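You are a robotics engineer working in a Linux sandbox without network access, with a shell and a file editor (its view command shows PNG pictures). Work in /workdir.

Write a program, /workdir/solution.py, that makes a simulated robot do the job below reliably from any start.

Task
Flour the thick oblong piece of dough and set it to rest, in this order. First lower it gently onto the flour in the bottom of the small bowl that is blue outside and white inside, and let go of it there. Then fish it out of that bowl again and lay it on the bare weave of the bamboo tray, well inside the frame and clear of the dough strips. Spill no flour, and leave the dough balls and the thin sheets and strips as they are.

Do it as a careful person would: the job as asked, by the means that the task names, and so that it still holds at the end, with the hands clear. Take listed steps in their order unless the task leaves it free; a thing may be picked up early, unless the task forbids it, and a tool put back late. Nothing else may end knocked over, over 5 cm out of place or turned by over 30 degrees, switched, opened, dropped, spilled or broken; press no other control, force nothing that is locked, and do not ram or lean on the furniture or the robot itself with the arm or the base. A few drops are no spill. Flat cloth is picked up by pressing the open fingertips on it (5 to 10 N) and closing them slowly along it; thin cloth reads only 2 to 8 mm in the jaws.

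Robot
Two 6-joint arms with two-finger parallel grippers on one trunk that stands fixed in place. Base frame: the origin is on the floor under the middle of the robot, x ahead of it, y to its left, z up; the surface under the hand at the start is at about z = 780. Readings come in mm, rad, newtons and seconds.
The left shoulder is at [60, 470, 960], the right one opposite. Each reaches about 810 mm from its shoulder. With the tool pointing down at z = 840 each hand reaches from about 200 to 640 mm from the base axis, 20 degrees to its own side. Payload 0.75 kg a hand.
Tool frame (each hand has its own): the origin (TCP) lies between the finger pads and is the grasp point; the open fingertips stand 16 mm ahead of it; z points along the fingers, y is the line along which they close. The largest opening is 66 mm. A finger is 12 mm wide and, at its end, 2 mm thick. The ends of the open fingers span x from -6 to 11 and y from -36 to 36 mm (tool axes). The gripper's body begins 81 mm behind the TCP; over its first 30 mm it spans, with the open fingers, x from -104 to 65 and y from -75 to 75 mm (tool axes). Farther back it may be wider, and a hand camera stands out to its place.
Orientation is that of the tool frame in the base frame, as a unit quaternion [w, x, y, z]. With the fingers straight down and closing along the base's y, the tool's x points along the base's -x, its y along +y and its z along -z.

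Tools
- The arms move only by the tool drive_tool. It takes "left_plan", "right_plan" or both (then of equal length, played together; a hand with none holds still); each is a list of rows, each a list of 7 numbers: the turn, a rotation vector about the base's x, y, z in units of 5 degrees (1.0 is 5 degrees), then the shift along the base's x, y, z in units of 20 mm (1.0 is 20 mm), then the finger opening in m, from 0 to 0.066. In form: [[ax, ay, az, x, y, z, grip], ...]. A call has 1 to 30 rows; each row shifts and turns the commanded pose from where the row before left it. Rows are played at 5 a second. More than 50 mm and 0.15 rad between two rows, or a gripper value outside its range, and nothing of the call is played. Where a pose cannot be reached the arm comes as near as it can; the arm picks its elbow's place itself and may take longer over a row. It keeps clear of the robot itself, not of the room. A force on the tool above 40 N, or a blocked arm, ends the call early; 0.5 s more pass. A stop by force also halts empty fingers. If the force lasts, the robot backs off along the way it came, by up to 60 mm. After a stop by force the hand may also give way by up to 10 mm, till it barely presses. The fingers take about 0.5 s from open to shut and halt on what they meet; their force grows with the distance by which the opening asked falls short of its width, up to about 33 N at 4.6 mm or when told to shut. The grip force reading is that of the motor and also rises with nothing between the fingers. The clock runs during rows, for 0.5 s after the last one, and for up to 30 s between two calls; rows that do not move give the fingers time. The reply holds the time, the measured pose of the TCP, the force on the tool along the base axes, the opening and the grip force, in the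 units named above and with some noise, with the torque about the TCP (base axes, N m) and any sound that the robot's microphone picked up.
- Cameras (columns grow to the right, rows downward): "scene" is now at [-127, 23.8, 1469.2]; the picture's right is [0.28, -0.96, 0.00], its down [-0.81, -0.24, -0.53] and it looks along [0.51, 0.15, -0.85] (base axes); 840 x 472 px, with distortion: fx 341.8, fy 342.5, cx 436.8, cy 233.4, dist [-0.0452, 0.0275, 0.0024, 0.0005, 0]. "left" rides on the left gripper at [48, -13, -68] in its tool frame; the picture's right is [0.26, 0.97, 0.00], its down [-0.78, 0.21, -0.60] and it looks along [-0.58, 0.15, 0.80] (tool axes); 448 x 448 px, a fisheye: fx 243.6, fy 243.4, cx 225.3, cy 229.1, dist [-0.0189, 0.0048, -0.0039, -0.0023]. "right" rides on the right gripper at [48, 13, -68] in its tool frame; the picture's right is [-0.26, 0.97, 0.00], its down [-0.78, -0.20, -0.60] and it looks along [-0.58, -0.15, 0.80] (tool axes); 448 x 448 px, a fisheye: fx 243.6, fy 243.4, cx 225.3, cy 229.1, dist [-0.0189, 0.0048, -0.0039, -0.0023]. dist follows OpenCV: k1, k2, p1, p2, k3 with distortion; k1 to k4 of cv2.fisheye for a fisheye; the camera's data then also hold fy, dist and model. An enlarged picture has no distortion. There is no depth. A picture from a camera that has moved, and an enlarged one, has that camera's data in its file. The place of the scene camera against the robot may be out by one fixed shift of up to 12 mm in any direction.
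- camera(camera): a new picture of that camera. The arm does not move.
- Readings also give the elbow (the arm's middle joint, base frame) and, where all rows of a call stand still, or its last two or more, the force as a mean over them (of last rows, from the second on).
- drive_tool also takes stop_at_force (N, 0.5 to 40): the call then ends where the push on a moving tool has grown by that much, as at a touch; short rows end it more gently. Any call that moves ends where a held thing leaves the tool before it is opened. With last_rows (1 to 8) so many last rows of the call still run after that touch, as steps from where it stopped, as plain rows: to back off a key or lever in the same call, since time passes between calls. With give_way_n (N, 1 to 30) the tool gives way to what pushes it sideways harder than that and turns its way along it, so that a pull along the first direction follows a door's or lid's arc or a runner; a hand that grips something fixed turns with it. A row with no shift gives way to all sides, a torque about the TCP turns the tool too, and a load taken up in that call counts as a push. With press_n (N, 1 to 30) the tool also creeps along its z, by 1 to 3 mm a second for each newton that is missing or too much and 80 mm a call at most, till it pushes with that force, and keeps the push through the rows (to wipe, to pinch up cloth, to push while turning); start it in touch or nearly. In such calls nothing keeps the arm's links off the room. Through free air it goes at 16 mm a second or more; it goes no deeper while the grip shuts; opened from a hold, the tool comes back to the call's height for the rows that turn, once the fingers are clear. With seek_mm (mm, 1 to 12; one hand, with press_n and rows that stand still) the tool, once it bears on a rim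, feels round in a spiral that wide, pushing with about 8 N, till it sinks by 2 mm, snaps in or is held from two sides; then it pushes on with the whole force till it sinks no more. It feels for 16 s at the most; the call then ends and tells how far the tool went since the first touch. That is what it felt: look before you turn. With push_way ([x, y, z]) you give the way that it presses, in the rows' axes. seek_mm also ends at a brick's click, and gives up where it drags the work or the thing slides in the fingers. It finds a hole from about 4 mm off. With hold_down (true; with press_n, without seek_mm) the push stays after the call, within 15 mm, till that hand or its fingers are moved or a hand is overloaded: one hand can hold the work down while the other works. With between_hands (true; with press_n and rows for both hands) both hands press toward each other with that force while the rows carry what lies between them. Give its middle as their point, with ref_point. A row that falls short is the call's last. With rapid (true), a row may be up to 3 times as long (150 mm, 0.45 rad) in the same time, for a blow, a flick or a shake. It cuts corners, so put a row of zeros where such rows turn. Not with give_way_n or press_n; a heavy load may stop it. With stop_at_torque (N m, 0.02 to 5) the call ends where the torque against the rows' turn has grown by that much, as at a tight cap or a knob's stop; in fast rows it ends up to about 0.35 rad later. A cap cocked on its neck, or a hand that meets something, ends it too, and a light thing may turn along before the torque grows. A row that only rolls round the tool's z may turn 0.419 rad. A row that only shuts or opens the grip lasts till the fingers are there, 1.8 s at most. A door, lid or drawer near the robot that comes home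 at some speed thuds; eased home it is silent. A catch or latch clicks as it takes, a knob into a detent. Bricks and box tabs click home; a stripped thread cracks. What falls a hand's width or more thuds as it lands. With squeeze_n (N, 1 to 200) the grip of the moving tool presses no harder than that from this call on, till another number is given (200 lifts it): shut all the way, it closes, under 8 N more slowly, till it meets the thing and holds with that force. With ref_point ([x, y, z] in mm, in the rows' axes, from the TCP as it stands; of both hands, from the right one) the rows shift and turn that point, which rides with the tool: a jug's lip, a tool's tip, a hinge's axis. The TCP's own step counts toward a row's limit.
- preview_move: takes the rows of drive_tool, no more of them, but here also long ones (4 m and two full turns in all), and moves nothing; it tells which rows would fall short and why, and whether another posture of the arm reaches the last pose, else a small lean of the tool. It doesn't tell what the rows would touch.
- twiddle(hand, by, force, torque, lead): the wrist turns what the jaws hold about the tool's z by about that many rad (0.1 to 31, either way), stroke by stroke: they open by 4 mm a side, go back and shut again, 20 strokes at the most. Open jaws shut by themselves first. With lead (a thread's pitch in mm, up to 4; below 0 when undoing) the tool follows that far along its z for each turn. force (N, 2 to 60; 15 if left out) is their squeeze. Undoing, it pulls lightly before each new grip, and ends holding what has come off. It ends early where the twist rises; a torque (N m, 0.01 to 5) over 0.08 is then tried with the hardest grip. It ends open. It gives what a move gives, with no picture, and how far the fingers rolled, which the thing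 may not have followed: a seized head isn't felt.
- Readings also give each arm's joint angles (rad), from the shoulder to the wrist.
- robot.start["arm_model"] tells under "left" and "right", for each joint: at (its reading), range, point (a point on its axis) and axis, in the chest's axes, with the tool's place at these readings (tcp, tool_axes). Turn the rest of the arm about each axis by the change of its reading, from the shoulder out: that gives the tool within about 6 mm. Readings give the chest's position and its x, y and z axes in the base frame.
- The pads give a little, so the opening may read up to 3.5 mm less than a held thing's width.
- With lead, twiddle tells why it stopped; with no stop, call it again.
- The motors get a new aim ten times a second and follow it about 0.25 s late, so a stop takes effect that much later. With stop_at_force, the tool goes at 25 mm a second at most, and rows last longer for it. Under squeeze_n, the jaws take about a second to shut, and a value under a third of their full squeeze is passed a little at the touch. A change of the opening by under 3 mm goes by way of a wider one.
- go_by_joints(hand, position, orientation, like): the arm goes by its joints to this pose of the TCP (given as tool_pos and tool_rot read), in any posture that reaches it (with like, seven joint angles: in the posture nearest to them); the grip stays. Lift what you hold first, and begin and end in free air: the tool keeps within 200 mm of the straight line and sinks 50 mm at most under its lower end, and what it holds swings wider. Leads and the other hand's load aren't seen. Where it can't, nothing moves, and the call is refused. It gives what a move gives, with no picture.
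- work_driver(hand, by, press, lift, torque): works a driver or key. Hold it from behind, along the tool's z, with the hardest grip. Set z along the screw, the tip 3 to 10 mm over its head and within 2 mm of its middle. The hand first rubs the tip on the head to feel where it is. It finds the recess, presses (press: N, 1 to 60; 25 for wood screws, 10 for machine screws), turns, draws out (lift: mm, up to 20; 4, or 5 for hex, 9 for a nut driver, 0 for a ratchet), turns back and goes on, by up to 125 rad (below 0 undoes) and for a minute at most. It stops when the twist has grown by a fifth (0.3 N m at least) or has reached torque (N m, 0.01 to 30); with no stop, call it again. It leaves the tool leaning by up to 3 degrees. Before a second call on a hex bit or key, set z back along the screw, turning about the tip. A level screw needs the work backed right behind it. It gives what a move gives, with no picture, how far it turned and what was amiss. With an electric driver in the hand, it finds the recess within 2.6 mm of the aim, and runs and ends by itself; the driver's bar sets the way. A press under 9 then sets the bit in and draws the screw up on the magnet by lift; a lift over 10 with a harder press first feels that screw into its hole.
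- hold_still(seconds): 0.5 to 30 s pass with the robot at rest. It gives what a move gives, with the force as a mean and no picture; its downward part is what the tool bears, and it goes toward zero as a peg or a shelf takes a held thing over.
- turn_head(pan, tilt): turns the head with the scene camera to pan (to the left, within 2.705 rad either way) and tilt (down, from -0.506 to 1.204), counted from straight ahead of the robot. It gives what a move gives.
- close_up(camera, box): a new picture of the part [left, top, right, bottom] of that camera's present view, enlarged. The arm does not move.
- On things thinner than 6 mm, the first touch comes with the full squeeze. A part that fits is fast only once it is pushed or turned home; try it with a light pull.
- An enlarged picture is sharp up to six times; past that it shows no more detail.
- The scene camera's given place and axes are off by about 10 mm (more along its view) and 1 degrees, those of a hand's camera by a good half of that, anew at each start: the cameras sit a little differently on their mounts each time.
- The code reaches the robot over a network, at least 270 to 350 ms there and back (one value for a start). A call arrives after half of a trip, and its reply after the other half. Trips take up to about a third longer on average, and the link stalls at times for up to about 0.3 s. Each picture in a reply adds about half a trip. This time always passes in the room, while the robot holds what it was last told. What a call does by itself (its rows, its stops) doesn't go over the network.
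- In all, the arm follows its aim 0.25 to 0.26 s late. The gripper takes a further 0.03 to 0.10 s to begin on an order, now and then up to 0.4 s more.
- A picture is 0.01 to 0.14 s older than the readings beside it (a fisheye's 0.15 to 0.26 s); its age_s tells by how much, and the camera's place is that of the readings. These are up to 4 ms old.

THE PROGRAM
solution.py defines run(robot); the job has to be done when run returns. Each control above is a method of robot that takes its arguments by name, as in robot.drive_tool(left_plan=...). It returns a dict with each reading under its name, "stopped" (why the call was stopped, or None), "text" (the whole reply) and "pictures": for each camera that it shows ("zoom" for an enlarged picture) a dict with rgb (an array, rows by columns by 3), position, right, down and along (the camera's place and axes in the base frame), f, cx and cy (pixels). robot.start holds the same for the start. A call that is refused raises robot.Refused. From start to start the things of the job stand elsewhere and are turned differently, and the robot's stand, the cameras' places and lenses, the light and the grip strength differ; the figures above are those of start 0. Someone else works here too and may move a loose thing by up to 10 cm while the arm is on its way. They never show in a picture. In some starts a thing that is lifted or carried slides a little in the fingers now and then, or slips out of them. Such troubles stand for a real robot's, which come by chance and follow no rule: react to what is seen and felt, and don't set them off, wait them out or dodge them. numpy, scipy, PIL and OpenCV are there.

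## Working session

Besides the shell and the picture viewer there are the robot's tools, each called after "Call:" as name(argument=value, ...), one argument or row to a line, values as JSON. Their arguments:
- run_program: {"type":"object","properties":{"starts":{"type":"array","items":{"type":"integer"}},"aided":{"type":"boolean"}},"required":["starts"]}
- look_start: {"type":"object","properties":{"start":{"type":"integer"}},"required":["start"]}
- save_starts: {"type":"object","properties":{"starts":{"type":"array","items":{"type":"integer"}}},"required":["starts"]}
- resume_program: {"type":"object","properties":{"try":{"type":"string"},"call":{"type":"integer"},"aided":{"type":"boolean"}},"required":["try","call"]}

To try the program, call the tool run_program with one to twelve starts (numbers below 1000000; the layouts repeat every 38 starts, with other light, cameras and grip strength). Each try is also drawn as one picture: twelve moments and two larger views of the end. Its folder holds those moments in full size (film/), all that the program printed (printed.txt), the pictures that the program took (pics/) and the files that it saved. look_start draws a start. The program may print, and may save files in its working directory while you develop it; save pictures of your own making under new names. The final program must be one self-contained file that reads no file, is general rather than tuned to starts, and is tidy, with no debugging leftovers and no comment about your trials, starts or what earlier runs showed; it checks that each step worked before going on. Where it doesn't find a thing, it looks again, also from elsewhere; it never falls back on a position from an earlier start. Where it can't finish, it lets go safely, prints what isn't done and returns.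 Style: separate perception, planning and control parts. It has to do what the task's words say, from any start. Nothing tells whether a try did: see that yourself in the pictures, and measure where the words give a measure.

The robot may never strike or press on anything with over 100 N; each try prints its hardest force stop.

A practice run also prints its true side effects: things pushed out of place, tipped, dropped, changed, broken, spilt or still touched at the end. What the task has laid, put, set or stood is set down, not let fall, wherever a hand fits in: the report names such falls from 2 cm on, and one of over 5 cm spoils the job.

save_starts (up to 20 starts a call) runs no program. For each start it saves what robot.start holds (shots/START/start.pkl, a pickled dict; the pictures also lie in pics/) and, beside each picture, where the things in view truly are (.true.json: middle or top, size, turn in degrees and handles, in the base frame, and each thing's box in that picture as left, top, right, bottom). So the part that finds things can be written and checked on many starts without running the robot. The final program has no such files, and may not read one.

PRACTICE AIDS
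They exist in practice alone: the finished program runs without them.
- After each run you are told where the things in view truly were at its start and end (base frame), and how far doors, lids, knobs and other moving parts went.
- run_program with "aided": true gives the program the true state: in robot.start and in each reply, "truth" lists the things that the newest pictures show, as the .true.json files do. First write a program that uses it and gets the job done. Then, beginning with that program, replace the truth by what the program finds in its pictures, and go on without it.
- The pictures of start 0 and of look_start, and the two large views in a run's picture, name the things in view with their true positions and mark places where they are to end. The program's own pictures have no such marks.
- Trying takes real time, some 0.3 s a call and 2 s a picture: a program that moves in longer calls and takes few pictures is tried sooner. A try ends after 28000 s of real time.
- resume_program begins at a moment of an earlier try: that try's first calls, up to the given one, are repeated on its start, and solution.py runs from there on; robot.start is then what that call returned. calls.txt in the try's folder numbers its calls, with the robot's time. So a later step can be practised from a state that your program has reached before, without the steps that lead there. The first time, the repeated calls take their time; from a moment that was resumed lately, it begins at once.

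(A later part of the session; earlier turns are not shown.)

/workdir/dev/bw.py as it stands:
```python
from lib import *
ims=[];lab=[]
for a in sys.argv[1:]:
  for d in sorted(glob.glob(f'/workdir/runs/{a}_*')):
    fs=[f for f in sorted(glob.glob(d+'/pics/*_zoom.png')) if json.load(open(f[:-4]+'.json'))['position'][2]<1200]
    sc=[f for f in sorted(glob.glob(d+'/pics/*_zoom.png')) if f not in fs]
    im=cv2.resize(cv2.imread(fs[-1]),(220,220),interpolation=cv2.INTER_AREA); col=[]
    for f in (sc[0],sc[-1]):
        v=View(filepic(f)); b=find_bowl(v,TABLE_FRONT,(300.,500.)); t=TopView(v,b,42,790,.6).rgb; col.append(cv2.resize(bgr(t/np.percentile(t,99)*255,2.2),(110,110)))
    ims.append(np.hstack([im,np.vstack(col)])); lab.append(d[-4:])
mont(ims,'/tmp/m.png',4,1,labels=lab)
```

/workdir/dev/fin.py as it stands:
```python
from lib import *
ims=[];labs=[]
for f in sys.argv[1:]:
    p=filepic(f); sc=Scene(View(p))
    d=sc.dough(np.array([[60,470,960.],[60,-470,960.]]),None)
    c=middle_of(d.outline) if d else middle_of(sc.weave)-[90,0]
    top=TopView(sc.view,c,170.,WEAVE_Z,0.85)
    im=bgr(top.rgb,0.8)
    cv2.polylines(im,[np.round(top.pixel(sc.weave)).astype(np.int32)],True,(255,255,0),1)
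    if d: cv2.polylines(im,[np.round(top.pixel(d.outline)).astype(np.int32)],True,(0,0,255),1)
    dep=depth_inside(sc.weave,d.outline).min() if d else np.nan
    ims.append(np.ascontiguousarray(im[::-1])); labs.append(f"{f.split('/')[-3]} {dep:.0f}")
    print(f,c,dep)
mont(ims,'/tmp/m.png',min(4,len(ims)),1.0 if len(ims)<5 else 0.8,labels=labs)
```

Call:
run_program(
  starts=[1209,1210,1211,1212,1213,1214,1215,1216,1217],
)

```text
start 1209: the program ran to its end; ended at 263 s after 146 calls; force stops 0; side effects: none; picture: runs/203_start1209/film.png
truly, at the start (base frame, mm): flattened dough piece middle [427.0, -215.0, 784.0]; cereal bowl middle [346.0, 119.0, 814.0], turned -57.0 degrees; bamboo tray middle [730.0, 422.0, 796.0], turned -90.0 degrees; dough lump middle [616.0, 74.0, 827.0]; floury dough bowl middle [608.0, 58.0, 827.0], turned -90.0 degrees; purple spatula middle [522.0, -296.0, 784.0], turned -151.0 degrees
truly, at the end (base frame, mm): flattened dough piece middle [664.0, 453.0, 797.0]; cereal bowl middle [346.0, 119.0, 814.0], turned -57.0 degrees; bamboo tray middle [730.0, 422.0, 796.0], turned -90.0 degrees; pasta machine crank middle [503.0, -495.0, 871.0], turned to -0.0 degrees (shut 0.0, open 360.0); left wide noodle roller middle [563.0, -600.0, 887.0], turned to 0.0 degrees (shut 0.0, open 360.0); right wide noodle roller middle [562.0, -617.0, 887.0], turned to 0.0 degrees (shut 0.0, open 360.0); plain roller middle [566.0, -548.0, 880.0], turned to -0.0 degrees (shut 0.0, open 360.0); left fine noodle roller middle [561.0, -635.0, 887.0], turned to 0.0 degrees (shut 0.0, open 360.0); right fine noodle roller middle [560.0, -652.0, 887.0], turned to 0.0 degrees (shut 0.0, open 360.0); thickness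 dial middle [668.0, -536.0, 880.0], turned to 45.0 degrees (shut 0.0, open 270.0)
truly, parts that move: pasta machine crank turns from 0 (shut) to 360 (open) degrees: -0 at the start, -0 to -0 on the way, -0 at the end; plain roller turns from 0 (shut) to 360 (open) degrees: -0 at the start, -0 to -0 on the way, -0 at the end; left wide noodle roller turns from 0 (shut) to 360 (open) degrees: 0 at the start, 0 to 0 on the way, 0 at the end; right wide noodle roller turns from 0 (shut) to 360 (open) degrees: 0 at the start, 0 to 0 on the way, 0 at the end; right fine noodle roller turns from 0 (shut) to 360 (open) degrees: 0 at the start, 0 to 0 on the way, 0 at the end; thickness dial turns from 0 (shut) to 270 (open) degrees: 45 at the start, 45 to 45 on the way, 45 at the end; left fine noodle roller turns from 0 (shut) to 360 (open) degrees: 0 at the start, 0 to 0 on the way, 0 at the end
Done: the floured dough rests on the tray's bare weave.

start 1210: the program ran to its end; ended at 217 s after 116 calls; force stops 0; side effects: none; picture: runs/203_start1210/film.png
truly, at the start (base frame, mm): flattened dough piece middle [427.0, -215.0, 784.0]; cereal bowl middle [290.0, 100.0, 814.0], turned -100.0 degrees; bamboo tray middle [755.0, 444.0, 796.0], turned -90.0 degrees; dough lump middle [616.0, 74.0, 827.0]; floury dough bowl middle [608.0, 58.0, 827.0], turned -90.0 degrees; purple spatula middle [522.0, -296.0, 784.0], turned -151.0 degrees
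truly, at the end (base frame, mm): flattened dough piece middle [691.0, 479.0, 796.0]; cereal bowl middle [290.0, 100.0, 814.0], turned -100.0 degrees; bamboo tray middle [755.0, 444.0, 796.0], turned -90.0 degrees; pasta machine crank middle [503.0, -495.0, 871.0], turned to -0.0 degrees (shut 0.0, open 360.0); left wide noodle roller middle [563.0, -600.0, 887.0], turned to 0.0 degrees (shut 0.0, open 360.0); right wide noodle roller middle [562.0, -617.0, 887.0], turned to 0.0 degrees (shut 0.0, open 360.0); plain roller middle [566.0, -548.0, 880.0], turned to -0.0 degrees (shut 0.0, open 360.0); left fine noodle roller middle [561.0, -635.0, 887.0], turned to 0.0 degrees (shut 0.0, open 360.0); right fine noodle roller middle [560.0, -652.0, 887.0], turned to 0.0 degrees (shut 0.0, open 360.0); thickness dial middle [668.0, -536.0, 880.0], turned to 45.0 degrees (shut 0.0, open 270.0)
truly, parts that move: pasta machine crank turns from 0 (shut) to 360 (open) degrees: -0 at the start, -0 to -0 on the way, -0 at the end; right wide noodle roller turns from 0 (shut) to 360 (open) degrees: 0 at the start, 0 to 0 on the way, 0 at the end; plain roller turns from 0 (shut) to 360 (open) degrees: -0 at the start, -0 to -0 on the way, -0 at the end; right fine noodle roller turns from 0 (shut) to 360 (open) degrees: 0 at the start, 0 to 0 on the way, 0 at the end; thickness dial turns from 0 (shut) to 270 (open) degrees: 45 at the start, 45 to 45 on the way, 45 at the end; left wide noodle roller turns from 0 (shut) to 360 (open) degrees: 0 at the start, 0 to 0 on the way, 0 at the end; left fine noodle roller turns from 0 (shut) to 360 (open) degrees: 0 at the start, 0 to 0 on the way, 0 at the end
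Done: the floured dough rests on the tray's bare weave.

start 1211: the program ran to its end; ended at 275 s after 150 calls; force stops 0; side effects: none; picture: runs/203_start1211/film.png
truly, at the start (base frame, mm): flattened dough piece middle [427.0, -215.0, 784.0]; cereal bowl middle [364.0, 120.0, 814.0], turned -69.0 degrees; bamboo tray middle [730.0, 422.0, 796.0], turned -90.0 degrees; floury dough bowl middle [608.0, 58.0, 827.0], turned -90.0 degrees
truly, at the end (base frame, mm): flattened dough piece middle [657.0, 469.0, 796.0]; cereal bowl middle [364.0, 120.0, 814.0], turned -69.0 degrees; bamboo tray middle [730.0, 422.0, 796.0], turned -90.0 degrees; pasta machine crank middle [503.0, -495.0, 871.0], turned to -0.0 degrees (shut 0.0, open 360.0); left wide noodle roller middle [563.0, -600.0, 887.0], turned to 0.0 degrees (shut 0.0, open 360.0); right wide noodle roller middle [562.0, -617.0, 887.0], turned to 0.0 degrees (shut 0.0, open 360.0); plain roller middle [566.0, -548.0, 880.0], turned to -0.0 degrees (shut 0.0, open 360.0); left fine noodle roller middle [561.0, -635.0, 887.0], turned to 0.0 degrees (shut 0.0, open 360.0); right fine noodle roller middle [560.0, -652.0, 887.0], turned to 0.0 degrees (shut 0.0, open 360.0); thickness dial middle [668.0, -536.0, 880.0], turned to 45.0 degrees (shut 0.0, open 270.0)
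truly, parts that move: pasta machine crank turns from 0 (shut) to 360 (open) degrees: -0 at the start, -0 to -0 on the way, -0 at the end; right wide noodle roller turns from 0 (shut) to 360 (open) degrees: 0 at the start, 0 to 0 on the way, 0 at the end; plain roller turns from 0 (shut) to 360 (open) degrees: -0 at the start, -0 to -0 on the way, -0 at the end; left wide noodle roller turns from 0 (shut) to 360 (open) degrees: 0 at the start, 0 to 0 on the way, 0 at the end; right fine noodle roller turns from 0 (shut) to 360 (open) degrees: 0 at the start, 0 to 0 on the way, 0 at the end; thickness dial turns from 0 (shut) to 270 (open) degrees: 45 at the start, 45 to 45 on the way, 45 at the end; left fine noodle roller turns from 0 (shut) to 360 (open) degrees: 0 at the start, 0 to 0 on the way, 0 at the end
Done: the floured dough rests on the tray's bare weave.

start 1212: the program ran to its end; ended at 202 s after 109 calls; force stops 0; side effects: none; picture: runs/203_start1212/film.png
truly, at the start (base frame, mm): flattened dough piece middle [427.0, -215.0, 784.0]; cereal bowl middle [369.0, 94.0, 814.0], turned 107.0 degrees; bamboo tray middle [741.0, 439.0, 796.0], turned 89.0 degrees; floury dough bowl middle [608.0, 58.0, 827.0], turned -90.0 degrees; dough lump middle [616.0, 74.0, 827.0]; purple spatula middle [522.0, -296.0, 784.0], turned -151.0 degrees
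truly, at the end (base frame, mm): flattened dough piece middle [633.0, 360.0, 797.0]; cereal bowl middle [369.0, 94.0, 814.0], turned 107.0 degrees; bamboo tray middle [741.0, 439.0, 796.0], turned 89.0 degrees; pasta machine crank middle [503.0, -495.0, 871.0], turned to -0.0 degrees (shut 0.0, open 360.0); left wide noodle roller middle [563.0, -600.0, 887.0], turned to 0.0 degrees (shut 0.0, open 360.0); right wide noodle roller middle [562.0, -617.0, 887.0], turned to 0.0 degrees (shut 0.0, open 360.0); plain roller middle [566.0, -548.0, 880.0], turned to -0.0 degrees (shut 0.0, open 360.0); left fine noodle roller middle [561.0, -635.0, 887.0], turned to 0.0 degrees (shut 0.0, open 360.0); right fine noodle roller middle [560.0, -652.0, 887.0], turned to 0.0 degrees (shut 0.0, open 360.0); thickness dial middle [668.0, -536.0, 880.0], turned to 45.0 degrees (shut 0.0, open 270.0); rested dough strip middle [605.0, 544.0, 791.0], its own corners [[680.0, 529.0, 790.0], [680.0, 555.0, 790.0], [531.0, 558.0, 790.0], [531.0, 532.0, 790.0]], 100% lying open; rested dough strip middle [617.0, 581.0, 791.0], its own corners [[699.0, 562.0, 791.0], [700.0, 591.0, 791.0], [535.0, 600.0, 790.0], [533.0, 571.0, 791.0]], 100% lying open; rested dough strip middle [608.0, 468.0, 791.0], its own corners [[687.0, 451.0, 790.0], [687.0, 478.0, 791.0], [530.0, 484.0, 791.0], [529.0, 457.0, 791.0]], 100% lying open; rested dough strip middle [620.0, 505.0, 791.0], its own corners [[708.0, 489.0, 790.0], [708.0, 520.0, 791.0], [531.0, 520.0, 791.0], [532.0, 489.0, 791.0]], 100% lying open
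truly, parts that move: pasta machine crank turns from 0 (shut) to 360 (open) degrees: -0 at the start, -0 to -0 on the way, -0 at the end; right wide noodle roller turns from 0 (shut) to 360 (open) degrees: 0 at the start, 0 to 0 on the way, 0 at the end; plain roller turns from 0 (shut) to 360 (open) degrees: -0 at the start, -0 to -0 on the way, -0 at the end; left fine noodle roller turns from 0 (shut) to 360 (open) degrees: 0 at the start, 0 to 0 on the way, 0 at the end; right fine noodle roller turns from 0 (shut) to 360 (open) degrees: 0 at the start, 0 to 0 on the way, 0 at the end; thickness dial turns from 0 (shut) to 270 (open) degrees: 45 at the start, 45 to 45 on the way, 45 at the end; left wide noodle roller turns from 0 (shut) to 360 (open) degrees: 0 at the start, 0 to 0 on the way, 0 at the end
Done: the floured dough rests on the tray's bare weave.

start 1213: the program ran to its end; ended at 208 s after 115 calls; force stops 0; side effects: none; picture: runs/203_start1213/film.png
truly, at the start (base frame, mm): flattened dough piece middle [427.0, -215.0, 784.0]; cereal bowl middle [328.0, 64.0, 814.0], turned 55.0 degrees; bamboo tray middle [730.0, 422.0, 796.0], turned -90.0 degrees; dough lump middle [616.0, 74.0, 827.0]; floury dough bowl middle [608.0, 58.0, 827.0], turned -90.0 degrees; purple spatula middle [522.0, -296.0, 784.0], turned -151.0 degrees
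truly, at the end (base frame, mm): flattened dough piece middle [662.0, 461.0, 797.0]; cereal bowl middle [328.0, 64.0, 814.0], turned 55.0 degrees; bamboo tray middle [730.0, 422.0, 796.0], turned -90.0 degrees; pasta machine crank middle [503.0, -495.0, 871.0], turned to -0.0 degrees (shut 0.0, open 360.0); left wide noodle roller middle [563.0, -600.0, 887.0], turned to 0.0 degrees (shut 0.0, open 360.0); right wide noodle roller middle [562.0, -617.0, 887.0], turned to 0.0 degrees (shut 0.0, open 360.0); plain roller middle [566.0, -548.0, 880.0], turned to -0.0 degrees (shut 0.0, open 360.0); left fine noodle roller middle [561.0, -635.0, 887.0], turned to 0.0 degrees (shut 0.0, open 360.0); right fine noodle roller middle [560.0, -652.0, 887.0], turned to 0.0 degrees (shut 0.0, open 360.0); thickness dial middle [668.0, -536.0, 880.0], turned to 45.0 degrees (shut 0.0, open 270.0)
truly, parts that move: pasta machine crank turns from 0 (shut) to 360 (open) degrees: -0 at the start, -0 to -0 on the way, -0 at the end; left wide noodle roller turns from 0 (shut) to 360 (open) degrees: 0 at the start, 0 to 0 on the way, 0 at the end; right wide noodle roller turns from 0 (shut) to 360 (open) degrees: 0 at the start, 0 to 0 on the way, 0 at the end; plain roller turns from 0 (shut) to 360 (open) degrees: -0 at the start, -0 to -0 on the way, -0 at the end; left fine noodle roller turns from 0 (shut) to 360 (open) degrees: 0 at the start, 0 to 0 on the way, 0 at the end; right fine noodle roller turns from 0 (shut) to 360 (open) degrees: 0 at the start, 0 to 0 on the way, 0 at the end; thickness dial turns from 0 (shut) to 270 (open) degrees: 45 at the start, 45 to 45 on the way, 45 at the end
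Done: the floured dough rests on the tray's bare weave.

start 1214: the program ran to its end; ended at 255 s after 147 calls; force stops 0; side effects: none; picture: runs/203_start1214/film.png
truly, at the start (base frame, mm): flattened dough piece middle [427.0, -165.0, 784.0]; cereal bowl middle [339.0, 76.0, 814.0], turned -164.0 degrees; bamboo tray middle [645.0, 496.0, 796.0], turned 88.0 degrees; floury dough bowl middle [608.0, 108.0, 827.0], turned -90.0 degrees; dough lump middle [616.0, 124.0, 827.0]; purple spatula middle [522.0, -246.0, 784.0], turned -151.0 degrees
truly, at the end (base frame, mm): flattened dough piece middle [656.0, 433.0, 799.0]; cereal bowl middle [339.0, 76.0, 814.0], turned -164.0 degrees; bamboo tray middle [645.0, 496.0, 796.0], turned 88.0 degrees; pasta machine crank middle [503.0, -445.0, 871.0], turned to -0.0 degrees (shut 0.0, open 360.0); right wide noodle roller middle [562.0, -567.0, 887.0], turned to 0.0 degrees (shut 0.0, open 360.0); left fine noodle roller middle [561.0, -585.0, 887.0], turned to 0.0 degrees (shut 0.0, open 360.0); left wide noodle roller middle [563.0, -550.0, 887.0], turned to 0.0 degrees (shut 0.0, open 360.0); right fine noodle roller middle [560.0, -602.0, 887.0], turned to 0.0 degrees (shut 0.0, open 360.0); plain roller middle [566.0, -498.0, 880.0], turned to -0.0 degrees (shut 0.0, open 360.0); rested dough strip middle [513.0, 527.0, 791.0], its own corners [[591.0, 509.0, 790.0], [592.0, 536.0, 791.0], [434.0, 544.0, 791.0], [433.0, 517.0, 791.0]], 100% lying open; rested dough strip middle [511.0, 603.0, 791.0], its own corners [[585.0, 587.0, 790.0], [586.0, 613.0, 790.0], [437.0, 618.0, 790.0], [437.0, 593.0, 790.0]], 100% lying open; rested dough strip middle [525.0, 564.0,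 791.0], its own corners [[613.0, 547.0, 790.0], [613.0, 578.0, 791.0], [437.0, 581.0, 791.0], [436.0, 550.0, 791.0]], 100% lying open; rested dough strip middle [523.0, 641.0, 791.0], its own corners [[605.0, 620.0, 791.0], [607.0, 649.0, 791.0], [441.0, 660.0, 790.0], [440.0, 632.0, 791.0]], 100% lying open; thickness dial middle [668.0, -486.0, 880.0], turned to 45.0 degrees (shut 0.0, open 270.0)
truly, parts that move: pasta machine crank turns from 0 (shut) to 360 (open) degrees: -0 at the start, -0 to -0 on the way, -0 at the end; plain roller turns from 0 (shut) to 360 (open) degrees: -0 at the start, -0 to -0 on the way, -0 at the end; thickness dial turns from 0 (shut) to 270 (open) degrees: 45 at the start, 45 to 45 on the way, 45 at the end; right wide noodle roller turns from 0 (shut) to 360 (open) degrees: 0 at the start, 0 to 0 on the way, 0 at the end; left fine noodle roller turns from 0 (shut) to 360 (open) degrees: 0 at the start, 0 to 0 on the way, 0 at the end; left wide noodle roller turns from 0 (shut) to 360 (open) degrees: 0 at the start, 0 to 0 on the way, 0 at the end; right fine noodle roller turns from 0 (shut) to 360 (open) degrees: 0 at the start, 0 to 0 on the way, 0 at the end
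Looking again, since the left hand has lost the dough.
Done: the floured dough rests on the tray's bare weave.

start 1215: the program ran to its end; ended at 267 s after 149 calls; force stops 0; side effects: something was spilt; picture: runs/203_start1215/film.png
truly, at the start (base frame, mm): flattened dough piece middle [477.0, -215.0, 784.0]; cereal bowl middle [394.0, 103.0, 814.0], turned -168.0 degrees; bamboo tray middle [780.0, 422.0, 796.0], turned -90.0 degrees; dough lump middle [666.0, 74.0, 827.0]; floury dough bowl middle [658.0, 58.0, 827.0], turned -90.0 degrees
truly, at the end (base frame, mm): flattened dough piece middle [699.0, 479.0, 796.0]; cereal bowl middle [394.0, 103.0, 814.0], turned -168.0 degrees; bamboo tray middle [780.0, 422.0, 796.0], turned -90.0 degrees; pasta machine crank middle [553.0, -495.0, 871.0], turned to -0.0 degrees (shut 0.0, open 360.0); left wide noodle roller middle [613.0, -600.0, 887.0], turned to 0.0 degrees (shut 0.0, open 360.0); right wide noodle roller middle [612.0, -617.0, 887.0], turned to 0.0 degrees (shut 0.0, open 360.0); left fine noodle roller middle [611.0, -635.0, 887.0], turned to 0.0 degrees (shut 0.0, open 360.0); plain roller middle [616.0, -548.0, 880.0], turned to -0.0 degrees (shut 0.0, open 360.0); right fine noodle roller middle [610.0, -652.0, 887.0], turned to 0.0 degrees (shut 0.0, open 360.0)
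truly, parts that move: pasta machine crank turns from 0 (shut) to 360 (open) degrees: -0 at the start, -0 to -0 on the way, -0 at the end; right wide noodle roller turns from 0 (shut) to 360 (open) degrees: 0 at the start, 0 to 0 on the way, 0 at the end; plain roller turns from 0 (shut) to 360 (open) degrees: -0 at the start, -0 to -0 on the way, -0 at the end; right fine noodle roller turns from 0 (shut) to 360 (open) degrees: 0 at the start, 0 to 0 on the way, 0 at the end; left wide noodle roller turns from 0 (shut) to 360 (open) degrees: 0 at the start, 0 to 0 on the way, 0 at the end; thickness dial turns from 0 (shut) to 270 (open) degrees: 45 at the start, 45 to 45 on the way, 45 at the end; kitchen scale tare button slides from 0 (shut) to 2 (open) mm: -0 at the start, -0 to -0 on the way, -0 at the end; left fine noodle roller turns from 0 (shut) to 360 (open) degrees: 0 at the start, 0 to 0 on the way, 0 at the end
Done: the floured dough rests on the tray's bare weave.

start 1216: the program ran to its end; ended at 261 s after 146 calls; force stops 0; side effects: none; picture: runs/203_start1216/film.png
truly, at the start (base frame, mm): flattened dough piece middle [427.0, -165.0, 784.0]; cereal bowl middle [283.0, 183.0, 814.0], turned -112.0 degrees; bamboo tray middle [730.0, 472.0, 796.0], turned -90.0 degrees; floury dough bowl middle [608.0, 108.0, 827.0], turned -90.0 degrees; dough lump middle [616.0, 124.0, 827.0]; purple spatula middle [522.0, -246.0, 784.0], turned -151.0 degrees
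truly, at the end (base frame, mm): flattened dough piece middle [676.0, 506.0, 796.0]; cereal bowl middle [283.0, 183.0, 814.0], turned -112.0 degrees; bamboo tray middle [730.0, 472.0, 796.0], turned -90.0 degrees; pasta machine crank middle [503.0, -445.0, 871.0], turned to -0.0 degrees (shut 0.0, open 360.0); right wide noodle roller middle [562.0, -567.0, 887.0], turned to 0.0 degrees (shut 0.0, open 360.0); left fine noodle roller middle [561.0, -585.0, 887.0], turned to 0.0 degrees (shut 0.0, open 360.0); left wide noodle roller middle [563.0, -550.0, 887.0], turned to 0.0 degrees (shut 0.0, open 360.0); right fine noodle roller middle [560.0, -602.0, 887.0], turned to 0.0 degrees (shut 0.0, open 360.0); plain roller middle [566.0, -498.0, 880.0], turned to -0.0 degrees (shut 0.0, open 360.0); thickness dial middle [668.0, -486.0, 880.0], turned to 45.0 degrees (shut 0.0, open 270.0)
truly, parts that move: pasta machine crank turns from 0 (shut) to 360 (open) degrees: -0 at the start, -0 to -0 on the way, -0 at the end; right wide noodle roller turns from 0 (shut) to 360 (open) degrees: 0 at the start, 0 to 0 on the way, 0 at the end; right fine noodle roller turns from 0 (shut) to 360 (open) degrees: 0 at the start, 0 to 0 on the way, 0 at the end; left wide noodle roller turns from 0 (shut) to 360 (open) degrees: 0 at the start, 0 to 0 on the way, 0 at the end; plain roller turns from 0 (shut) to 360 (open) degrees: -0 at the start, -0 to -0 on the way, -0 at the end; thickness dial turns from 0 (shut) to 270 (open) degrees: 45 at the start, 45 to 45 on the way, 45 at the end; left fine noodle roller turns from 0 (shut) to 360 (open) degrees: 0 at the start, 0 to 0 on the way, 0 at the end
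Done: the floured dough rests on the tray's bare weave.

start 1217: the program ran to its end; ended at 208 s after 115 calls; force stops 0; side effects: none; picture: runs/203_start1217/film.png
truly, at the start (base frame, mm): flattened dough piece middle [427.0, -215.0, 784.0]; cereal bowl middle [280.0, 116.0, 814.0], turned -58.0 degrees; bamboo tray middle [742.0, 454.0, 796.0], turned 89.0 degrees; rested dough strip middle [609.0, 483.0, 791.0], its own corners [[688.0, 466.0, 790.0], [688.0, 493.0, 791.0], [531.0, 499.0, 791.0], [530.0, 472.0, 791.0]], 100% lying open; floury dough bowl middle [608.0, 58.0, 827.0], turned -90.0 degrees; dough lump middle [616.0, 74.0, 827.0]; rested dough strip middle [621.0, 520.0, 791.0], its own corners [[709.0, 504.0, 790.0], [709.0, 535.0, 791.0], [532.0, 536.0, 791.0], [533.0, 505.0, 791.0]], 100% lying open; rested dough strip middle [606.0, 559.0, 791.0], its own corners [[681.0, 544.0, 790.0], [681.0, 570.0, 790.0], [532.0, 573.0, 790.0], [532.0, 547.0, 790.0]], 100% lying open; purple spatula middle [522.0, -296.0, 784.0], turned -151.0 degrees
truly, at the end (base frame, mm): flattened dough piece middle [626.0, 377.0, 798.0]; cereal bowl middle [280.0, 116.0, 814.0], turned -58.0 degrees; bamboo tray middle [742.0, 454.0, 796.0], turned 89.0 degrees; pasta machine crank middle [503.0, -495.0, 871.0], turned to -0.0 degrees (shut 0.0, open 360.0); left wide noodle roller middle [563.0, -600.0, 887.0], turned to 0.0 degrees (shut 0.0, open 360.0); right wide noodle roller middle [562.0, -617.0, 887.0], turned to 0.0 degrees (shut 0.0, open 360.0); plain roller middle [566.0, -548.0, 880.0], turned to -0.0 degrees (shut 0.0, open 360.0); left fine noodle roller middle [561.0, -635.0, 887.0], turned to 0.0 degrees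 (shut 0.0, open 360.0); right fine noodle roller middle [560.0, -652.0, 887.0], turned to 0.0 degrees (shut 0.0, open 360.0); rested dough strip middle [606.0, 559.0, 791.0], its own corners [[681.0, 544.0, 790.0], [681.0, 570.0, 790.0], [532.0, 573.0, 790.0], [532.0, 547.0, 790.0]], 100% lying open; thickness dial middle [668.0, -536.0, 880.0], turned to 45.0 degrees (shut 0.0, open 270.0); rested dough strip middle [609.0, 483.0, 791.0], its own corners [[688.0, 466.0, 790.0], [688.0, 493.0, 791.0], [531.0, 499.0, 791.0], [530.0, 472.0, 791.0]], 100% lying open; rested dough strip middle [618.0, 597.0, 791.0], its own corners [[700.0, 577.0, 791.0], [701.0, 606.0, 791.0], [536.0, 615.0, 790.0], [535.0, 586.0, 791.0]], 100% lying open; rested dough strip middle [621.0, 520.0, 791.0], its own corners [[709.0, 504.0, 790.0], [709.0, 535.0, 791.0], [532.0, 536.0, 791.0], [533.0, 505.0, 791.0]], 100% lying open
truly, parts that move: pasta machine crank turns from 0 (shut) to 360 (open) degrees: -0 at the start, -0 to -0 on the way, -0 at the end; right wide noodle roller turns from 0 (shut) to 360 (open) degrees: 0 at the start, 0 to 0 on the way, 0 at the end; plain roller turns from 0 (shut) to 360 (open) degrees: -0 at the start, -0 to -0 on the way, -0 at the end; left fine noodle roller turns from 0 (shut) to 360 (open) degrees: 0 at the start, 0 to 0 on the way, 0 at the end; right fine noodle roller turns from 0 (shut) to 360 (open) degrees: 0 at the start, 0 to 0 on the way, 0 at the end; left wide noodle roller turns from 0 (shut) to 360 (open) degrees: 0 at the start, 0 to 0 on the way, 0 at the end; thickness dial turns from 0 (shut) to 270 (open) degrees: 45 at the start, 45 to 45 on the way, 45 at the end
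Done: the floured dough rests on the tray's bare weave.
```

Call:
run_program(
  starts=[1218,1219,1220,1221,1222,1223,1224,1225,1226],
)

```text
start 1218: the program ran to its end; ended at 203 s after 108 calls; force stops 0; side effects: none; picture: runs/204_start1218/film.png
truly, at the start (base frame, mm): flattened dough piece middle [427.0, -265.0, 784.0]; cereal bowl middle [328.0, -4.0, 814.0], turned -60.0 degrees; bamboo tray middle [730.0, 373.0, 796.0], turned -90.0 degrees; dough lump middle [616.0, 24.0, 827.0]; floury dough bowl middle [608.0, 8.0, 827.0], turned -90.0 degrees; purple spatula middle [522.0, -346.0, 784.0], turned -151.0 degrees
truly, at the end (base frame, mm): flattened dough piece middle [661.0, 419.0, 797.0]; cereal bowl middle [328.0, -4.0, 814.0], turned -60.0 degrees; bamboo tray middle [730.0, 373.0, 796.0], turned -90.0 degrees; pasta machine crank middle [503.0, -545.0, 871.0], turned to -0.0 degrees (shut 0.0, open 360.0); plain roller middle [566.0, -598.0, 880.0], turned to -0.0 degrees (shut 0.0, open 360.0); left wide noodle roller middle [563.0, -649.0, 887.0], turned to 0.0 degrees (shut 0.0, open 360.0); right wide noodle roller middle [562.0, -666.0, 887.0], turned to 0.0 degrees (shut 0.0, open 360.0); left fine noodle roller middle [561.0, -685.0, 887.0], turned to 0.0 degrees (shut 0.0, open 360.0); right fine noodle roller middle [560.0, -702.0, 887.0], turned to 0.0 degrees (shut 0.0, open 360.0); thickness dial middle [668.0, -586.0, 880.0], turned to 45.0 degrees (shut 0.0, open 270.0); purple spatula middle [522.0, -346.0, 784.0], turned -151.0 degrees
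truly, parts that move: pasta machine crank turns from 0 (shut) to 360 (open) degrees: -0 at the start, -0 to -0 on the way, -0 at the end; plain roller turns from 0 (shut) to 360 (open) degrees: -0 at the start, -0 to -0 on the way, -0 at the end; right wide noodle roller turns from 0 (shut) to 360 (open) degrees: 0 at the start, 0 to 0 on the way, 0 at the end; left fine noodle roller turns from 0 (shut) to 360 (open) degrees: 0 at the start, 0 to 0 on the way, 0 at the end; right fine noodle roller turns from 0 (shut) to 360 (open) degrees: 0 at the start, 0 to 0 on the way, 0 at the end; left wide noodle roller turns from 0 (shut) to 360 (open) degrees: 0 at the start, 0 to 0 on the way, 0 at the end; thickness dial turns from 0 (shut) to 270 (open) degrees: 45 at the start, 45 to 45 on the way, 45 at the end
Done: the floured dough rests on the tray's bare weave.

start 1219: the program ran to its end; ended at 253 s after 142 calls; force stops 0; side effects: none; picture: runs/204_start1219/film.png
truly, at the start (base frame, mm): flattened dough piece middle [427.0, -215.0, 784.0]; cereal bowl middle [303.0, 143.0, 814.0], turned -30.0 degrees; bamboo tray middle [680.0, 440.0, 796.0], turned -95.0 degrees; floury dough bowl middle [608.0, 58.0, 827.0], turned -90.0 degrees; dough lump middle [616.0, 74.0, 827.0]
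truly, at the end (base frame, mm): flattened dough piece middle [623.0, 483.0, 798.0]; cereal bowl middle [303.0, 143.0, 814.0], turned -30.0 degrees; bamboo tray middle [680.0, 440.0, 796.0], turned -95.0 degrees; pasta machine crank middle [503.0, -495.0, 871.0], turned to -0.0 degrees (shut 0.0, open 360.0); left wide noodle roller middle [563.0, -599.0, 887.0], turned to 0.0 degrees (shut 0.0, open 360.0); right wide noodle roller middle [562.0, -616.0, 887.0], turned to 0.0 degrees (shut 0.0, open 360.0); left fine noodle roller middle [561.0, -635.0, 887.0], turned to 0.0 degrees (shut 0.0, open 360.0); plain roller middle [566.0, -548.0, 880.0], turned to -0.0 degrees (shut 0.0, open 360.0); right fine noodle roller middle [560.0, -652.0, 887.0], turned to 0.0 degrees (shut 0.0, open 360.0); thickness dial middle [668.0, -536.0, 880.0], turned to 45.0 degrees (shut 0.0, open 270.0)
truly, parts that move: pasta machine crank turns from 0 (shut) to 360 (open) degrees: -0 at the start, -0 to -0 on the way, -0 at the end; plain roller turns from 0 (shut) to 360 (open) degrees: -0 at the start, -0 to -0 on the way, -0 at the end; right wide noodle roller turns from 0 (shut) to 360 (open) degrees: 0 at the start, 0 to 0 on the way, 0 at the end; right fine noodle roller turns from 0 (shut) to 360 (open) degrees: 0 at the start, 0 to 0 on the way, 0 at the end; thickness dial turns from 0 (shut) to 270 (open) degrees: 45 at the start, 45 to 45 on the way, 45 at the end; kitchen scale tare button slides from 0 (shut) to 2 (open) mm: -0 at the start, -0 to -0 on the way, -0 at the end; left wide noodle roller turns from 0 (shut) to 360 (open) degrees: 0 at the start, 0 to 0 on the way, 0 at the end; left fine noodle roller turns from 0 (shut) to 360 (open) degrees: 0 at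 the start, 0 to 0 on the way, 0 at the end
Done: the floured dough rests on the tray's bare weave.

start 1220: the program ran to its end; ended at 229 s after 128 calls; force stops 0; side effects: none; picture: runs/204_start1220/film.png
truly, at the start (base frame, mm): flattened dough piece middle [427.0, -215.0, 784.0]; cereal bowl middle [373.0, 93.0, 814.0], turned 154.0 degrees; bamboo tray middle [730.0, 422.0, 796.0], turned -90.0 degrees; floury dough bowl middle [608.0, 58.0, 827.0], turned -90.0 degrees; dough lump middle [616.0, 74.0, 827.0]
truly, at the end (base frame, mm): flattened dough piece middle [665.0, 459.0, 797.0]; cereal bowl middle [373.0, 93.0, 814.0], turned 154.0 degrees; bamboo tray middle [730.0, 422.0, 796.0], turned -90.0 degrees; pasta machine crank middle [503.0, -495.0, 871.0], turned to -0.0 degrees (shut 0.0, open 360.0); left wide noodle roller middle [563.0, -600.0, 887.0], turned to 0.0 degrees (shut 0.0, open 360.0); right wide noodle roller middle [562.0, -617.0, 887.0], turned to 0.0 degrees (shut 0.0, open 360.0); left fine noodle roller middle [561.0, -635.0, 887.0], turned to 0.0 degrees (shut 0.0, open 360.0); plain roller middle [566.0, -548.0, 880.0], turned to -0.0 degrees (shut 0.0, open 360.0); right fine noodle roller middle [560.0, -652.0, 887.0], turned to 0.0 degrees (shut 0.0, open 360.0); thickness dial middle [668.0, -536.0, 880.0], turned to 45.0 degrees (shut 0.0, open 270.0)
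truly, parts that move: pasta machine crank turns from 0 (shut) to 360 (open) degrees: -0 at the start, -0 to -0 on the way, -0 at the end; right wide noodle roller turns from 0 (shut) to 360 (open) degrees: 0 at the start, 0 to 0 on the way, 0 at the end; left fine noodle roller turns from 0 (shut) to 360 (open) degrees: 0 at the start, 0 to 0 on the way, 0 at the end; plain roller turns from 0 (shut) to 360 (open) degrees: -0 at the start, -0 to -0 on the way, -0 at the end; right fine noodle roller turns from 0 (shut) to 360 (open) degrees: 0 at the start, 0 to 0 on the way, 0 at the end; thickness dial turns from 0 (shut) to 270 (open) degrees: 45 at the start, 45 to 45 on the way, 45 at the end; left wide noodle roller turns from 0 (shut) to 360 (open) degrees: 0 at the start, 0 to 0 on the way, 0 at the end
Done: the floured dough rests on the tray's bare weave.

start 1221: the program ran to its end; ended at 220 s after 121 calls; force stops 0; side effects: none; picture: runs/204_start1221/film.png
truly, at the start (base frame, mm): flattened dough piece middle [477.0, -215.0, 784.0]; cereal bowl middle [325.0, -41.0, 814.0], turned -148.0 degrees; bamboo tray middle [775.0, 445.0, 796.0], turned 93.0 degrees; dough lump middle [666.0, 74.0, 827.0]; floury dough bowl middle [658.0, 58.0, 827.0], turned -90.0 degrees; rested dough strip middle [640.0, 464.0, 791.0], its own corners [[720.0, 453.0, 790.0], [719.0, 480.0, 791.0], [561.0, 474.0, 791.0], [562.0, 447.0, 791.0]], 100% lying open
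truly, at the end (base frame, mm): flattened dough piece middle [662.0, 368.0, 798.0]; cereal bowl middle [325.0, -41.0, 814.0], turned -148.0 degrees; bamboo tray middle [775.0, 445.0, 796.0], turned 93.0 degrees; pasta machine crank middle [553.0, -495.0, 871.0], turned to -0.0 degrees (shut 0.0, open 360.0); left wide noodle roller middle [613.0, -600.0, 887.0], turned to 0.0 degrees (shut 0.0, open 360.0); right wide noodle roller middle [612.0, -617.0, 887.0], turned to 0.0 degrees (shut 0.0, open 360.0); plain roller middle [616.0, -548.0, 880.0], turned to -0.0 degrees (shut 0.0, open 360.0); left fine noodle roller middle [611.0, -635.0, 887.0], turned to 0.0 degrees (shut 0.0, open 360.0); right fine noodle roller middle [610.0, -652.0, 887.0], turned to 0.0 degrees (shut 0.0, open 360.0); rested dough strip middle [632.0, 540.0, 791.0], its own corners [[707.0, 530.0, 791.0], [705.0, 556.0, 790.0], [557.0, 548.0, 790.0], [559.0, 523.0, 790.0]], 100% lying open; rested dough strip middle [641.0, 578.0, 791.0], its own corners [[724.0, 565.0, 791.0], [723.0, 594.0, 791.0], [558.0, 591.0, 790.0], [559.0, 562.0, 791.0]], 100% lying open
truly, parts that move: pasta machine crank turns from 0 (shut) to 360 (open) degrees: -0 at the start, -0 to -0 on the way, -0 at the end; right wide noodle roller turns from 0 (shut) to 360 (open) degrees: 0 at the start, 0 to 0 on the way, 0 at the end; plain roller turns from 0 (shut) to 360 (open) degrees: -0 at the start, -0 to -0 on the way, -0 at the end; right fine noodle roller turns from 0 (shut) to 360 (open) degrees: 0 at the start, 0 to 0 on the way, 0 at the end; left wide noodle roller turns from 0 (shut) to 360 (open) degrees: 0 at the start, 0 to 0 on the way, 0 at the end; thickness dial turns from 0 (shut) to 270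 (open) degrees: 45 at the start, 45 to 45 on the way, 45 at the end; left fine noodle roller turns from 0 (shut) to 360 (open) degrees: 0 at the start, 0 to 0 on the way, 0 at the end
Done: the floured dough rests on the tray's bare weave.

start 1222: the program ran to its end; ended at 273 s after 148 calls; force stops 0; side effects: none; picture: runs/204_start1222/film.png
truly, at the start (base frame, mm): flattened dough piece middle [427.0, -215.0, 784.0]; cereal bowl middle [328.0, 155.0, 814.0], turned 115.0 degrees; bamboo tray middle [730.0, 423.0, 796.0], turned -90.0 degrees; floury dough bowl middle [608.0, 58.0, 827.0], turned -90.0 degrees; dough lump middle [616.0, 74.0, 827.0]; purple spatula middle [522.0, -296.0, 784.0], turned -151.0 degrees
truly, at the end (base frame, mm): flattened dough piece middle [660.0, 466.0, 796.0]; cereal bowl middle [328.0, 155.0, 814.0], turned 115.0 degrees; bamboo tray middle [730.0, 423.0, 796.0], turned -90.0 degrees; pasta machine crank middle [503.0, -495.0, 871.0], turned to -0.0 degrees (shut 0.0, open 360.0); left wide noodle roller middle [563.0, -599.0, 887.0], turned to 0.0 degrees (shut 0.0, open 360.0); right wide noodle roller middle [562.0, -616.0, 887.0], turned to 0.0 degrees (shut 0.0, open 360.0); plain roller middle [566.0, -548.0, 880.0], turned to -0.0 degrees (shut 0.0, open 360.0); left fine noodle roller middle [561.0, -635.0, 887.0], turned to 0.0 degrees (shut 0.0, open 360.0); right fine noodle roller middle [560.0, -652.0, 887.0], turned to 0.0 degrees (shut 0.0, open 360.0); thickness dial middle [668.0, -536.0, 880.0], turned to 45.0 degrees (shut 0.0, open 270.0)
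truly, parts that move: pasta machine crank turns from 0 (shut) to 360 (open) degrees: -0 at the start, -0 to -0 on the way, -0 at the end; right wide noodle roller turns from 0 (shut) to 360 (open) degrees: 0 at the start, 0 to 0 on the way, 0 at the end; plain roller turns from 0 (shut) to 360 (open) degrees: -0 at the start, -0 to -0 on the way, -0 at the end; right fine noodle roller turns from 0 (shut) to 360 (open) degrees: 0 at the start, 0 to 0 on the way, 0 at the end; thickness dial turns from 0 (shut) to 270 (open) degrees: 45 at the start, 45 to 45 on the way, 45 at the end; left wide noodle roller turns from 0 (shut) to 360 (open) degrees: 0 at the start, 0 to 0 on the way, 0 at the end; left fine noodle roller turns from 0 (shut) to 360 (open) degrees: 0 at the start, 0 to 0 on the way, 0 at the end
Done: the floured dough rests on the tray's bare weave.

start 1223: the program ran to its end; ended at 210 s after 116 calls; force stops 0; side effects: none; picture: runs/204_start1223/film.png
truly, at the start (base frame, mm): flattened dough piece middle [427.0, -165.0, 784.0]; cereal bowl middle [304.0, 57.0, 814.0], turned -105.0 degrees; bamboo tray middle [730.0, 472.0, 796.0], turned -90.0 degrees; floury dough bowl middle [608.0, 108.0, 827.0], turned -90.0 degrees; purple spatula middle [522.0, -246.0, 784.0], turned -151.0 degrees; dough lump middle [616.0, 124.0, 827.0]
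truly, at the end (base frame, mm): flattened dough piece middle [672.0, 495.0, 796.0]; cereal bowl middle [304.0, 57.0, 814.0], turned -105.0 degrees; bamboo tray middle [730.0, 472.0, 796.0], turned -90.0 degrees; pasta machine crank middle [503.0, -445.0, 871.0], turned to -0.0 degrees (shut 0.0, open 360.0); right wide noodle roller middle [562.0, -567.0, 887.0], turned to 0.0 degrees (shut 0.0, open 360.0); left fine noodle roller middle [561.0, -585.0, 887.0], turned to 0.0 degrees (shut 0.0, open 360.0); left wide noodle roller middle [563.0, -550.0, 887.0], turned to 0.0 degrees (shut 0.0, open 360.0); right fine noodle roller middle [560.0, -602.0, 887.0], turned to 0.0 degrees (shut 0.0, open 360.0); plain roller middle [566.0, -498.0, 880.0], turned to -0.0 degrees (shut 0.0, open 360.0); thickness dial middle [668.0, -486.0, 880.0], turned to 45.0 degrees (shut 0.0, open 270.0)
truly, parts that move: pasta machine crank turns from 0 (shut) to 360 (open) degrees: -0 at the start, -0 to -0 on the way, -0 at the end; right wide noodle roller turns from 0 (shut) to 360 (open) degrees: 0 at the start, 0 to 0 on the way, 0 at the end; left fine noodle roller turns from 0 (shut) to 360 (open) degrees: 0 at the start, 0 to 0 on the way, 0 at the end; right fine noodle roller turns from 0 (shut) to 360 (open) degrees: 0 at the start, 0 to 0 on the way, 0 at the end; plain roller turns from 0 (shut) to 360 (open) degrees: -0 at the start, -0 to -0 on the way, -0 at the end; thickness dial turns from 0 (shut) to 270 (open) degrees: 45 at the start, 45 to 45 on the way, 45 at the end; left wide noodle roller turns from 0 (shut) to 360 (open) degrees: 0 at the start, 0 to 0 on the way, 0 at the end
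Done: the floured dough rests on the tray's bare weave.

start 1224: the program ran to its end; ended at 274 s after 152 calls; force stops 0; side effects: none; picture: runs/204_start1224/film.png
truly, at the start (base frame, mm): flattened dough piece middle [477.0, -215.0, 784.0]; cereal bowl middle [326.0, 125.0, 814.0], turned -133.0 degrees; bamboo tray middle [780.0, 423.0, 796.0], turned -90.0 degrees; dough lump middle [666.0, 74.0, 827.0]; floury dough bowl middle [658.0, 58.0, 827.0], turned -90.0 degrees
truly, at the end (base frame, mm): flattened dough piece middle [688.0, 472.0, 797.0]; cereal bowl middle [326.0, 125.0, 814.0], turned -133.0 degrees; bamboo tray middle [780.0, 423.0, 796.0], turned -90.0 degrees; pasta machine crank middle [553.0, -495.0, 871.0], turned to -0.0 degrees (shut 0.0, open 360.0); left wide noodle roller middle [613.0, -599.0, 887.0], turned to 0.0 degrees (shut 0.0, open 360.0); right wide noodle roller middle [612.0, -616.0, 887.0], turned to 0.0 degrees (shut 0.0, open 360.0); left fine noodle roller middle [611.0, -635.0, 887.0], turned to 0.0 degrees (shut 0.0, open 360.0); plain roller middle [616.0, -548.0, 880.0], turned to -0.0 degrees (shut 0.0, open 360.0); right fine noodle roller middle [610.0, -652.0, 887.0], turned to 0.0 degrees (shut 0.0, open 360.0)
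truly, parts that move: pasta machine crank turns from 0 (shut) to 360 (open) degrees: -0 at the start, -0 to -0 on the way, -0 at the end; right wide noodle roller turns from 0 (shut) to 360 (open) degrees: 0 at the start, 0 to 0 on the way, 0 at the end; plain roller turns from 0 (shut) to 360 (open) degrees: -0 at the start, -0 to -0 on the way, -0 at the end; right fine noodle roller turns from 0 (shut) to 360 (open) degrees: 0 at the start, 0 to 0 on the way, 0 at the end; thickness dial turns from 0 (shut) to 270 (open) degrees: 45 at the start, 45 to 45 on the way, 45 at the end; kitchen scale tare button slides from 0 (shut) to 2 (open) mm: -0 at the start, -0 to -0 on the way, -0 at the end; left wide noodle roller turns from 0 (shut) to 360 (open) degrees: 0 at the start, 0 to 0 on the way, 0 at the end; left fine noodle roller turns from 0 (shut) to 360 (open) degrees: 0 at the start, 0 to 0 on the way, 0 at the end
Done: the floured dough rests on the tray's bare weave.

start 1225: the program ran to its end; ended at 210 s after 117 calls; force stops 0; side effects: none; picture: runs/204_start1225/film.png
truly, at the start (base frame, mm): flattened dough piece middle [427.0, -265.0, 784.0]; cereal bowl middle [322.0, 58.0, 814.0], turned -89.0 degrees; bamboo tray middle [730.0, 372.0, 796.0], turned -90.0 degrees; floury dough bowl middle [608.0, 8.0, 827.0], turned -90.0 degrees; dough lump middle [616.0, 24.0, 827.0]; purple spatula middle [522.0, -346.0, 784.0], turned -151.0 degrees
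truly, at the end (base frame, mm): flattened dough piece middle [662.0, 405.0, 797.0]; cereal bowl middle [322.0, 58.0, 814.0], turned -89.0 degrees; bamboo tray middle [730.0, 372.0, 796.0], turned -90.0 degrees; pasta machine crank middle [503.0, -545.0, 871.0], turned to -0.0 degrees (shut 0.0, open 360.0); plain roller middle [566.0, -598.0, 880.0], turned to -0.0 degrees (shut 0.0, open 360.0); left wide noodle roller middle [563.0, -650.0, 887.0], turned to 0.0 degrees (shut 0.0, open 360.0); right wide noodle roller middle [562.0, -667.0, 887.0], turned to 0.0 degrees (shut 0.0, open 360.0); left fine noodle roller middle [561.0, -685.0, 887.0], turned to 0.0 degrees (shut 0.0, open 360.0); right fine noodle roller middle [560.0, -702.0, 887.0], turned to 0.0 degrees (shut 0.0, open 360.0); thickness dial middle [668.0, -586.0, 880.0], turned to 45.0 degrees (shut 0.0, open 270.0); purple spatula middle [522.0, -346.0, 784.0], turned -151.0 degrees
truly, parts that move: pasta machine crank turns from 0 (shut) to 360 (open) degrees: -0 at the start, -0 to -0 on the way, -0 at the end; plain roller turns from 0 (shut) to 360 (open) degrees: -0 at the start, -0 to -0 on the way, -0 at the end; thickness dial turns from 0 (shut) to 270 (open) degrees: 45 at the start, 45 to 45 on the way, 45 at the end; left wide noodle roller turns from 0 (shut) to 360 (open) degrees: 0 at the start, 0 to 0 on the way, 0 at the end; right wide noodle roller turns from 0 (shut) to 360 (open) degrees: 0 at the start, 0 to 0 on the way, 0 at the end; right fine noodle roller turns from 0 (shut) to 360 (open) degrees: 0 at the start, 0 to 0 on the way, 0 at the end; left fine noodle roller turns from 0 (shut) to 360 (open) degrees: 0 at the start, 0 to 0 on the way, 0 at the end
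Done: the floured dough rests on the tray's bare weave.

start 1226: the program ran to its end; ended at 209 s after 111 calls; force stops 0; side effects: none; picture: runs/204_start1226/film.png
truly, at the start (base frame, mm): flattened dough piece middle [427.0, -215.0, 784.0]; cereal bowl middle [350.0, -80.0, 814.0], turned -52.0 degrees; bamboo tray middle [730.0, 423.0, 796.0], turned -90.0 degrees; purple spatula middle [522.0, -296.0, 784.0], turned -151.0 degrees; floury dough bowl middle [608.0, 58.0, 827.0], turned -90.0 degrees; dough lump middle [616.0, 74.0, 827.0]; pasta machine crank middle [503.0, -495.0, 871.0], turned to -0.0 degrees (shut 0.0, open 360.0)
truly, at the end (base frame, mm): flattened dough piece middle [672.0, 462.0, 798.0]; cereal bowl middle [350.0, -80.0, 814.0], turned -52.0 degrees; bamboo tray middle [730.0, 422.0, 796.0], turned -90.0 degrees; pasta machine crank middle [503.0, -495.0, 871.0], turned to -0.0 degrees (shut 0.0, open 360.0); left wide noodle roller middle [563.0, -599.0, 887.0], turned to 0.0 degrees (shut 0.0, open 360.0); right wide noodle roller middle [562.0, -616.0, 887.0], turned to 0.0 degrees (shut 0.0, open 360.0); left fine noodle roller middle [561.0, -635.0, 887.0], turned to 0.0 degrees (shut 0.0, open 360.0); plain roller middle [566.0, -548.0, 880.0], turned to -0.0 degrees (shut 0.0, open 360.0); right fine noodle roller middle [560.0, -652.0, 887.0], turned to 0.0 degrees (shut 0.0, open 360.0); thickness dial middle [668.0, -536.0, 880.0], turned to 45.0 degrees (shut 0.0, open 270.0)
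truly, parts that move: pasta machine crank turns from 0 (shut) to 360 (open) degrees: -0 at the start, -0 to -0 on the way, -0 at the end; left wide noodle roller turns from 0 (shut) to 360 (open) degrees: 0 at the start, 0 to 0 on the way, 0 at the end; right wide noodle roller turns from 0 (shut) to 360 (open) degrees: 0 at the start, 0 to 0 on the way, 0 at the end; left fine noodle roller turns from 0 (shut) to 360 (open) degrees: 0 at the start, 0 to 0 on the way, 0 at the end; plain roller turns from 0 (shut) to 360 (open) degrees: -0 at the start, -0 to -0 on the way, -0 at the end; right fine noodle roller turns from 0 (shut) to 360 (open) degrees: 0 at the start, 0 to 0 on the way, 0 at the end; thickness dial turns from 0 (shut) to 270 (open) degrees: 45 at the start, 45 to 45 on the way, 45 at the end
Done: the floured dough rests on the tray's bare weave.
```

```bash
cd /workdir; for s in 1214 1215; do awk '{printf "%s:%.1f%s ", $1, $2-p, substr($4,1,2); p=$2}' runs/203_start$s/calls.txt | tr ' ' '\n' | tail -n +70 | tr '\n' ' '; echo; echo; done; cd dev; python fin.py $(for d in ../runs/20[34]_*; do ls $d/pics/*_zoom.png | tail -1; done) | awk '{printf "%s %d; ", substr($1,18,4), $NF}'; python bw.py 203 >/dev/null
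```

```text
70:3.4dr 71:0.3cl 72:4.0dr 73:0.3ca 74:4.7dr 75:0.3ca 76:0.5cl 77:1.7dr 78:0.3ca 79:0.5cl 80:1.9dr 81:1.8dr 82:1.2dr 83:1.2dr 84:1.2dr 85:1.2dr 86:1.0dr 87:1.0dr 88:2.0dr 89:1.5dr 90:1.8dr 91:1.0dr 92:1.2dr 93:1.3ho 94:1.5dr 95:2.2dr 96:1.9dr 97:1.3ho 98:1.6dr 99:1.3ho 100:2.9dr 101:1.2dr 102:4.7dr 103:0.3cl 104:4.1dr 105:0.3ca 106:4.7dr 107:0.3ca 108:0.5cl 109:1.7dr 110:0.3ca 111:0.5cl 112:2.0dr 113:1.8dr 114:1.2dr 115:1.2dr 116:1.2dr 117:1.2dr 118:1.2dr 119:1.0dr 120:2.2dr 121:1.5dr 122:1.2dr 123:1.8dr 124:1.0dr 125:1.0dr 126:1.5dr 127:1.7dr 128:1.0dr 129:1.0dr 130:2.2dr 131:1.4dr 132:4.0dr 133:3.4dr 134:0.3cl 135:2.0dr 136:1.2dr 137:1.2dr 138:1.2dr 139:1.2dr 140:1.0dr 141:1.0dr 142:1.1dr 143:2.6dr 144:2.8dr 145:1.4dr 146:3.0dr 147:0.3cl 

70:6.0dr 71:0.3ca 72:1.8dr 73:0.3ca 74:2.2dr 75:0.4ca 76:1.9dr 77:0.4ca 78:2.7dr 79:1.3dr 80:1.4dr 81:1.1dr 82:1.0dr 83:2.3dr 84:1.2dr 85:1.1dr 86:1.1dr 87:1.4dr 88:1.3ho 89:1.9dr 90:2.1dr 91:1.9dr 92:2.5dr 93:0.3ca 94:1.5dr 95:0.4ca 96:1.4dr 97:0.4ca 98:1.9dr 99:1.6dr 100:1.3dr 101:1.3dr 102:1.0dr 103:1.1dr 104:2.5dr 105:2.6dr 106:1.5dr 107:3.5dr 108:0.3cl 109:4.4dr 110:0.3ca 111:4.4dr 112:0.4ca 113:0.6cl 114:1.8dr 115:0.4ca 116:0.6cl 117:2.1dr 118:1.8dr 119:1.3dr 120:1.3dr 121:1.2dr 122:1.3dr 123:1.1dr 124:1.0dr 125:2.1dr 126:1.1dr 127:1.5dr 128:1.9dr 129:1.3ho 130:1.1dr 131:1.0dr 132:2.3dr 133:1.5dr 134:2.8dr 135:3.7dr 136:0.4cl 137:2.0dr 138:1.3dr 139:1.3dr 140:1.3dr 141:1.2dr 142:1.3dr 143:1.2dr 144:1.2dr 145:2.7dr 146:3.0dr 147:1.5dr 148:3.1dr 149:0.4cl 

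1209 71; 1210 75; 1211 86; 1212 43; 1213 77; 1214 58; 1215 76; 1216 62; 1217 42; 1218 80; 1219 71; 1220 77; 1221 38; 1222 78; 1223 60; 1224 61; 1225 74; 1226 71; 
```

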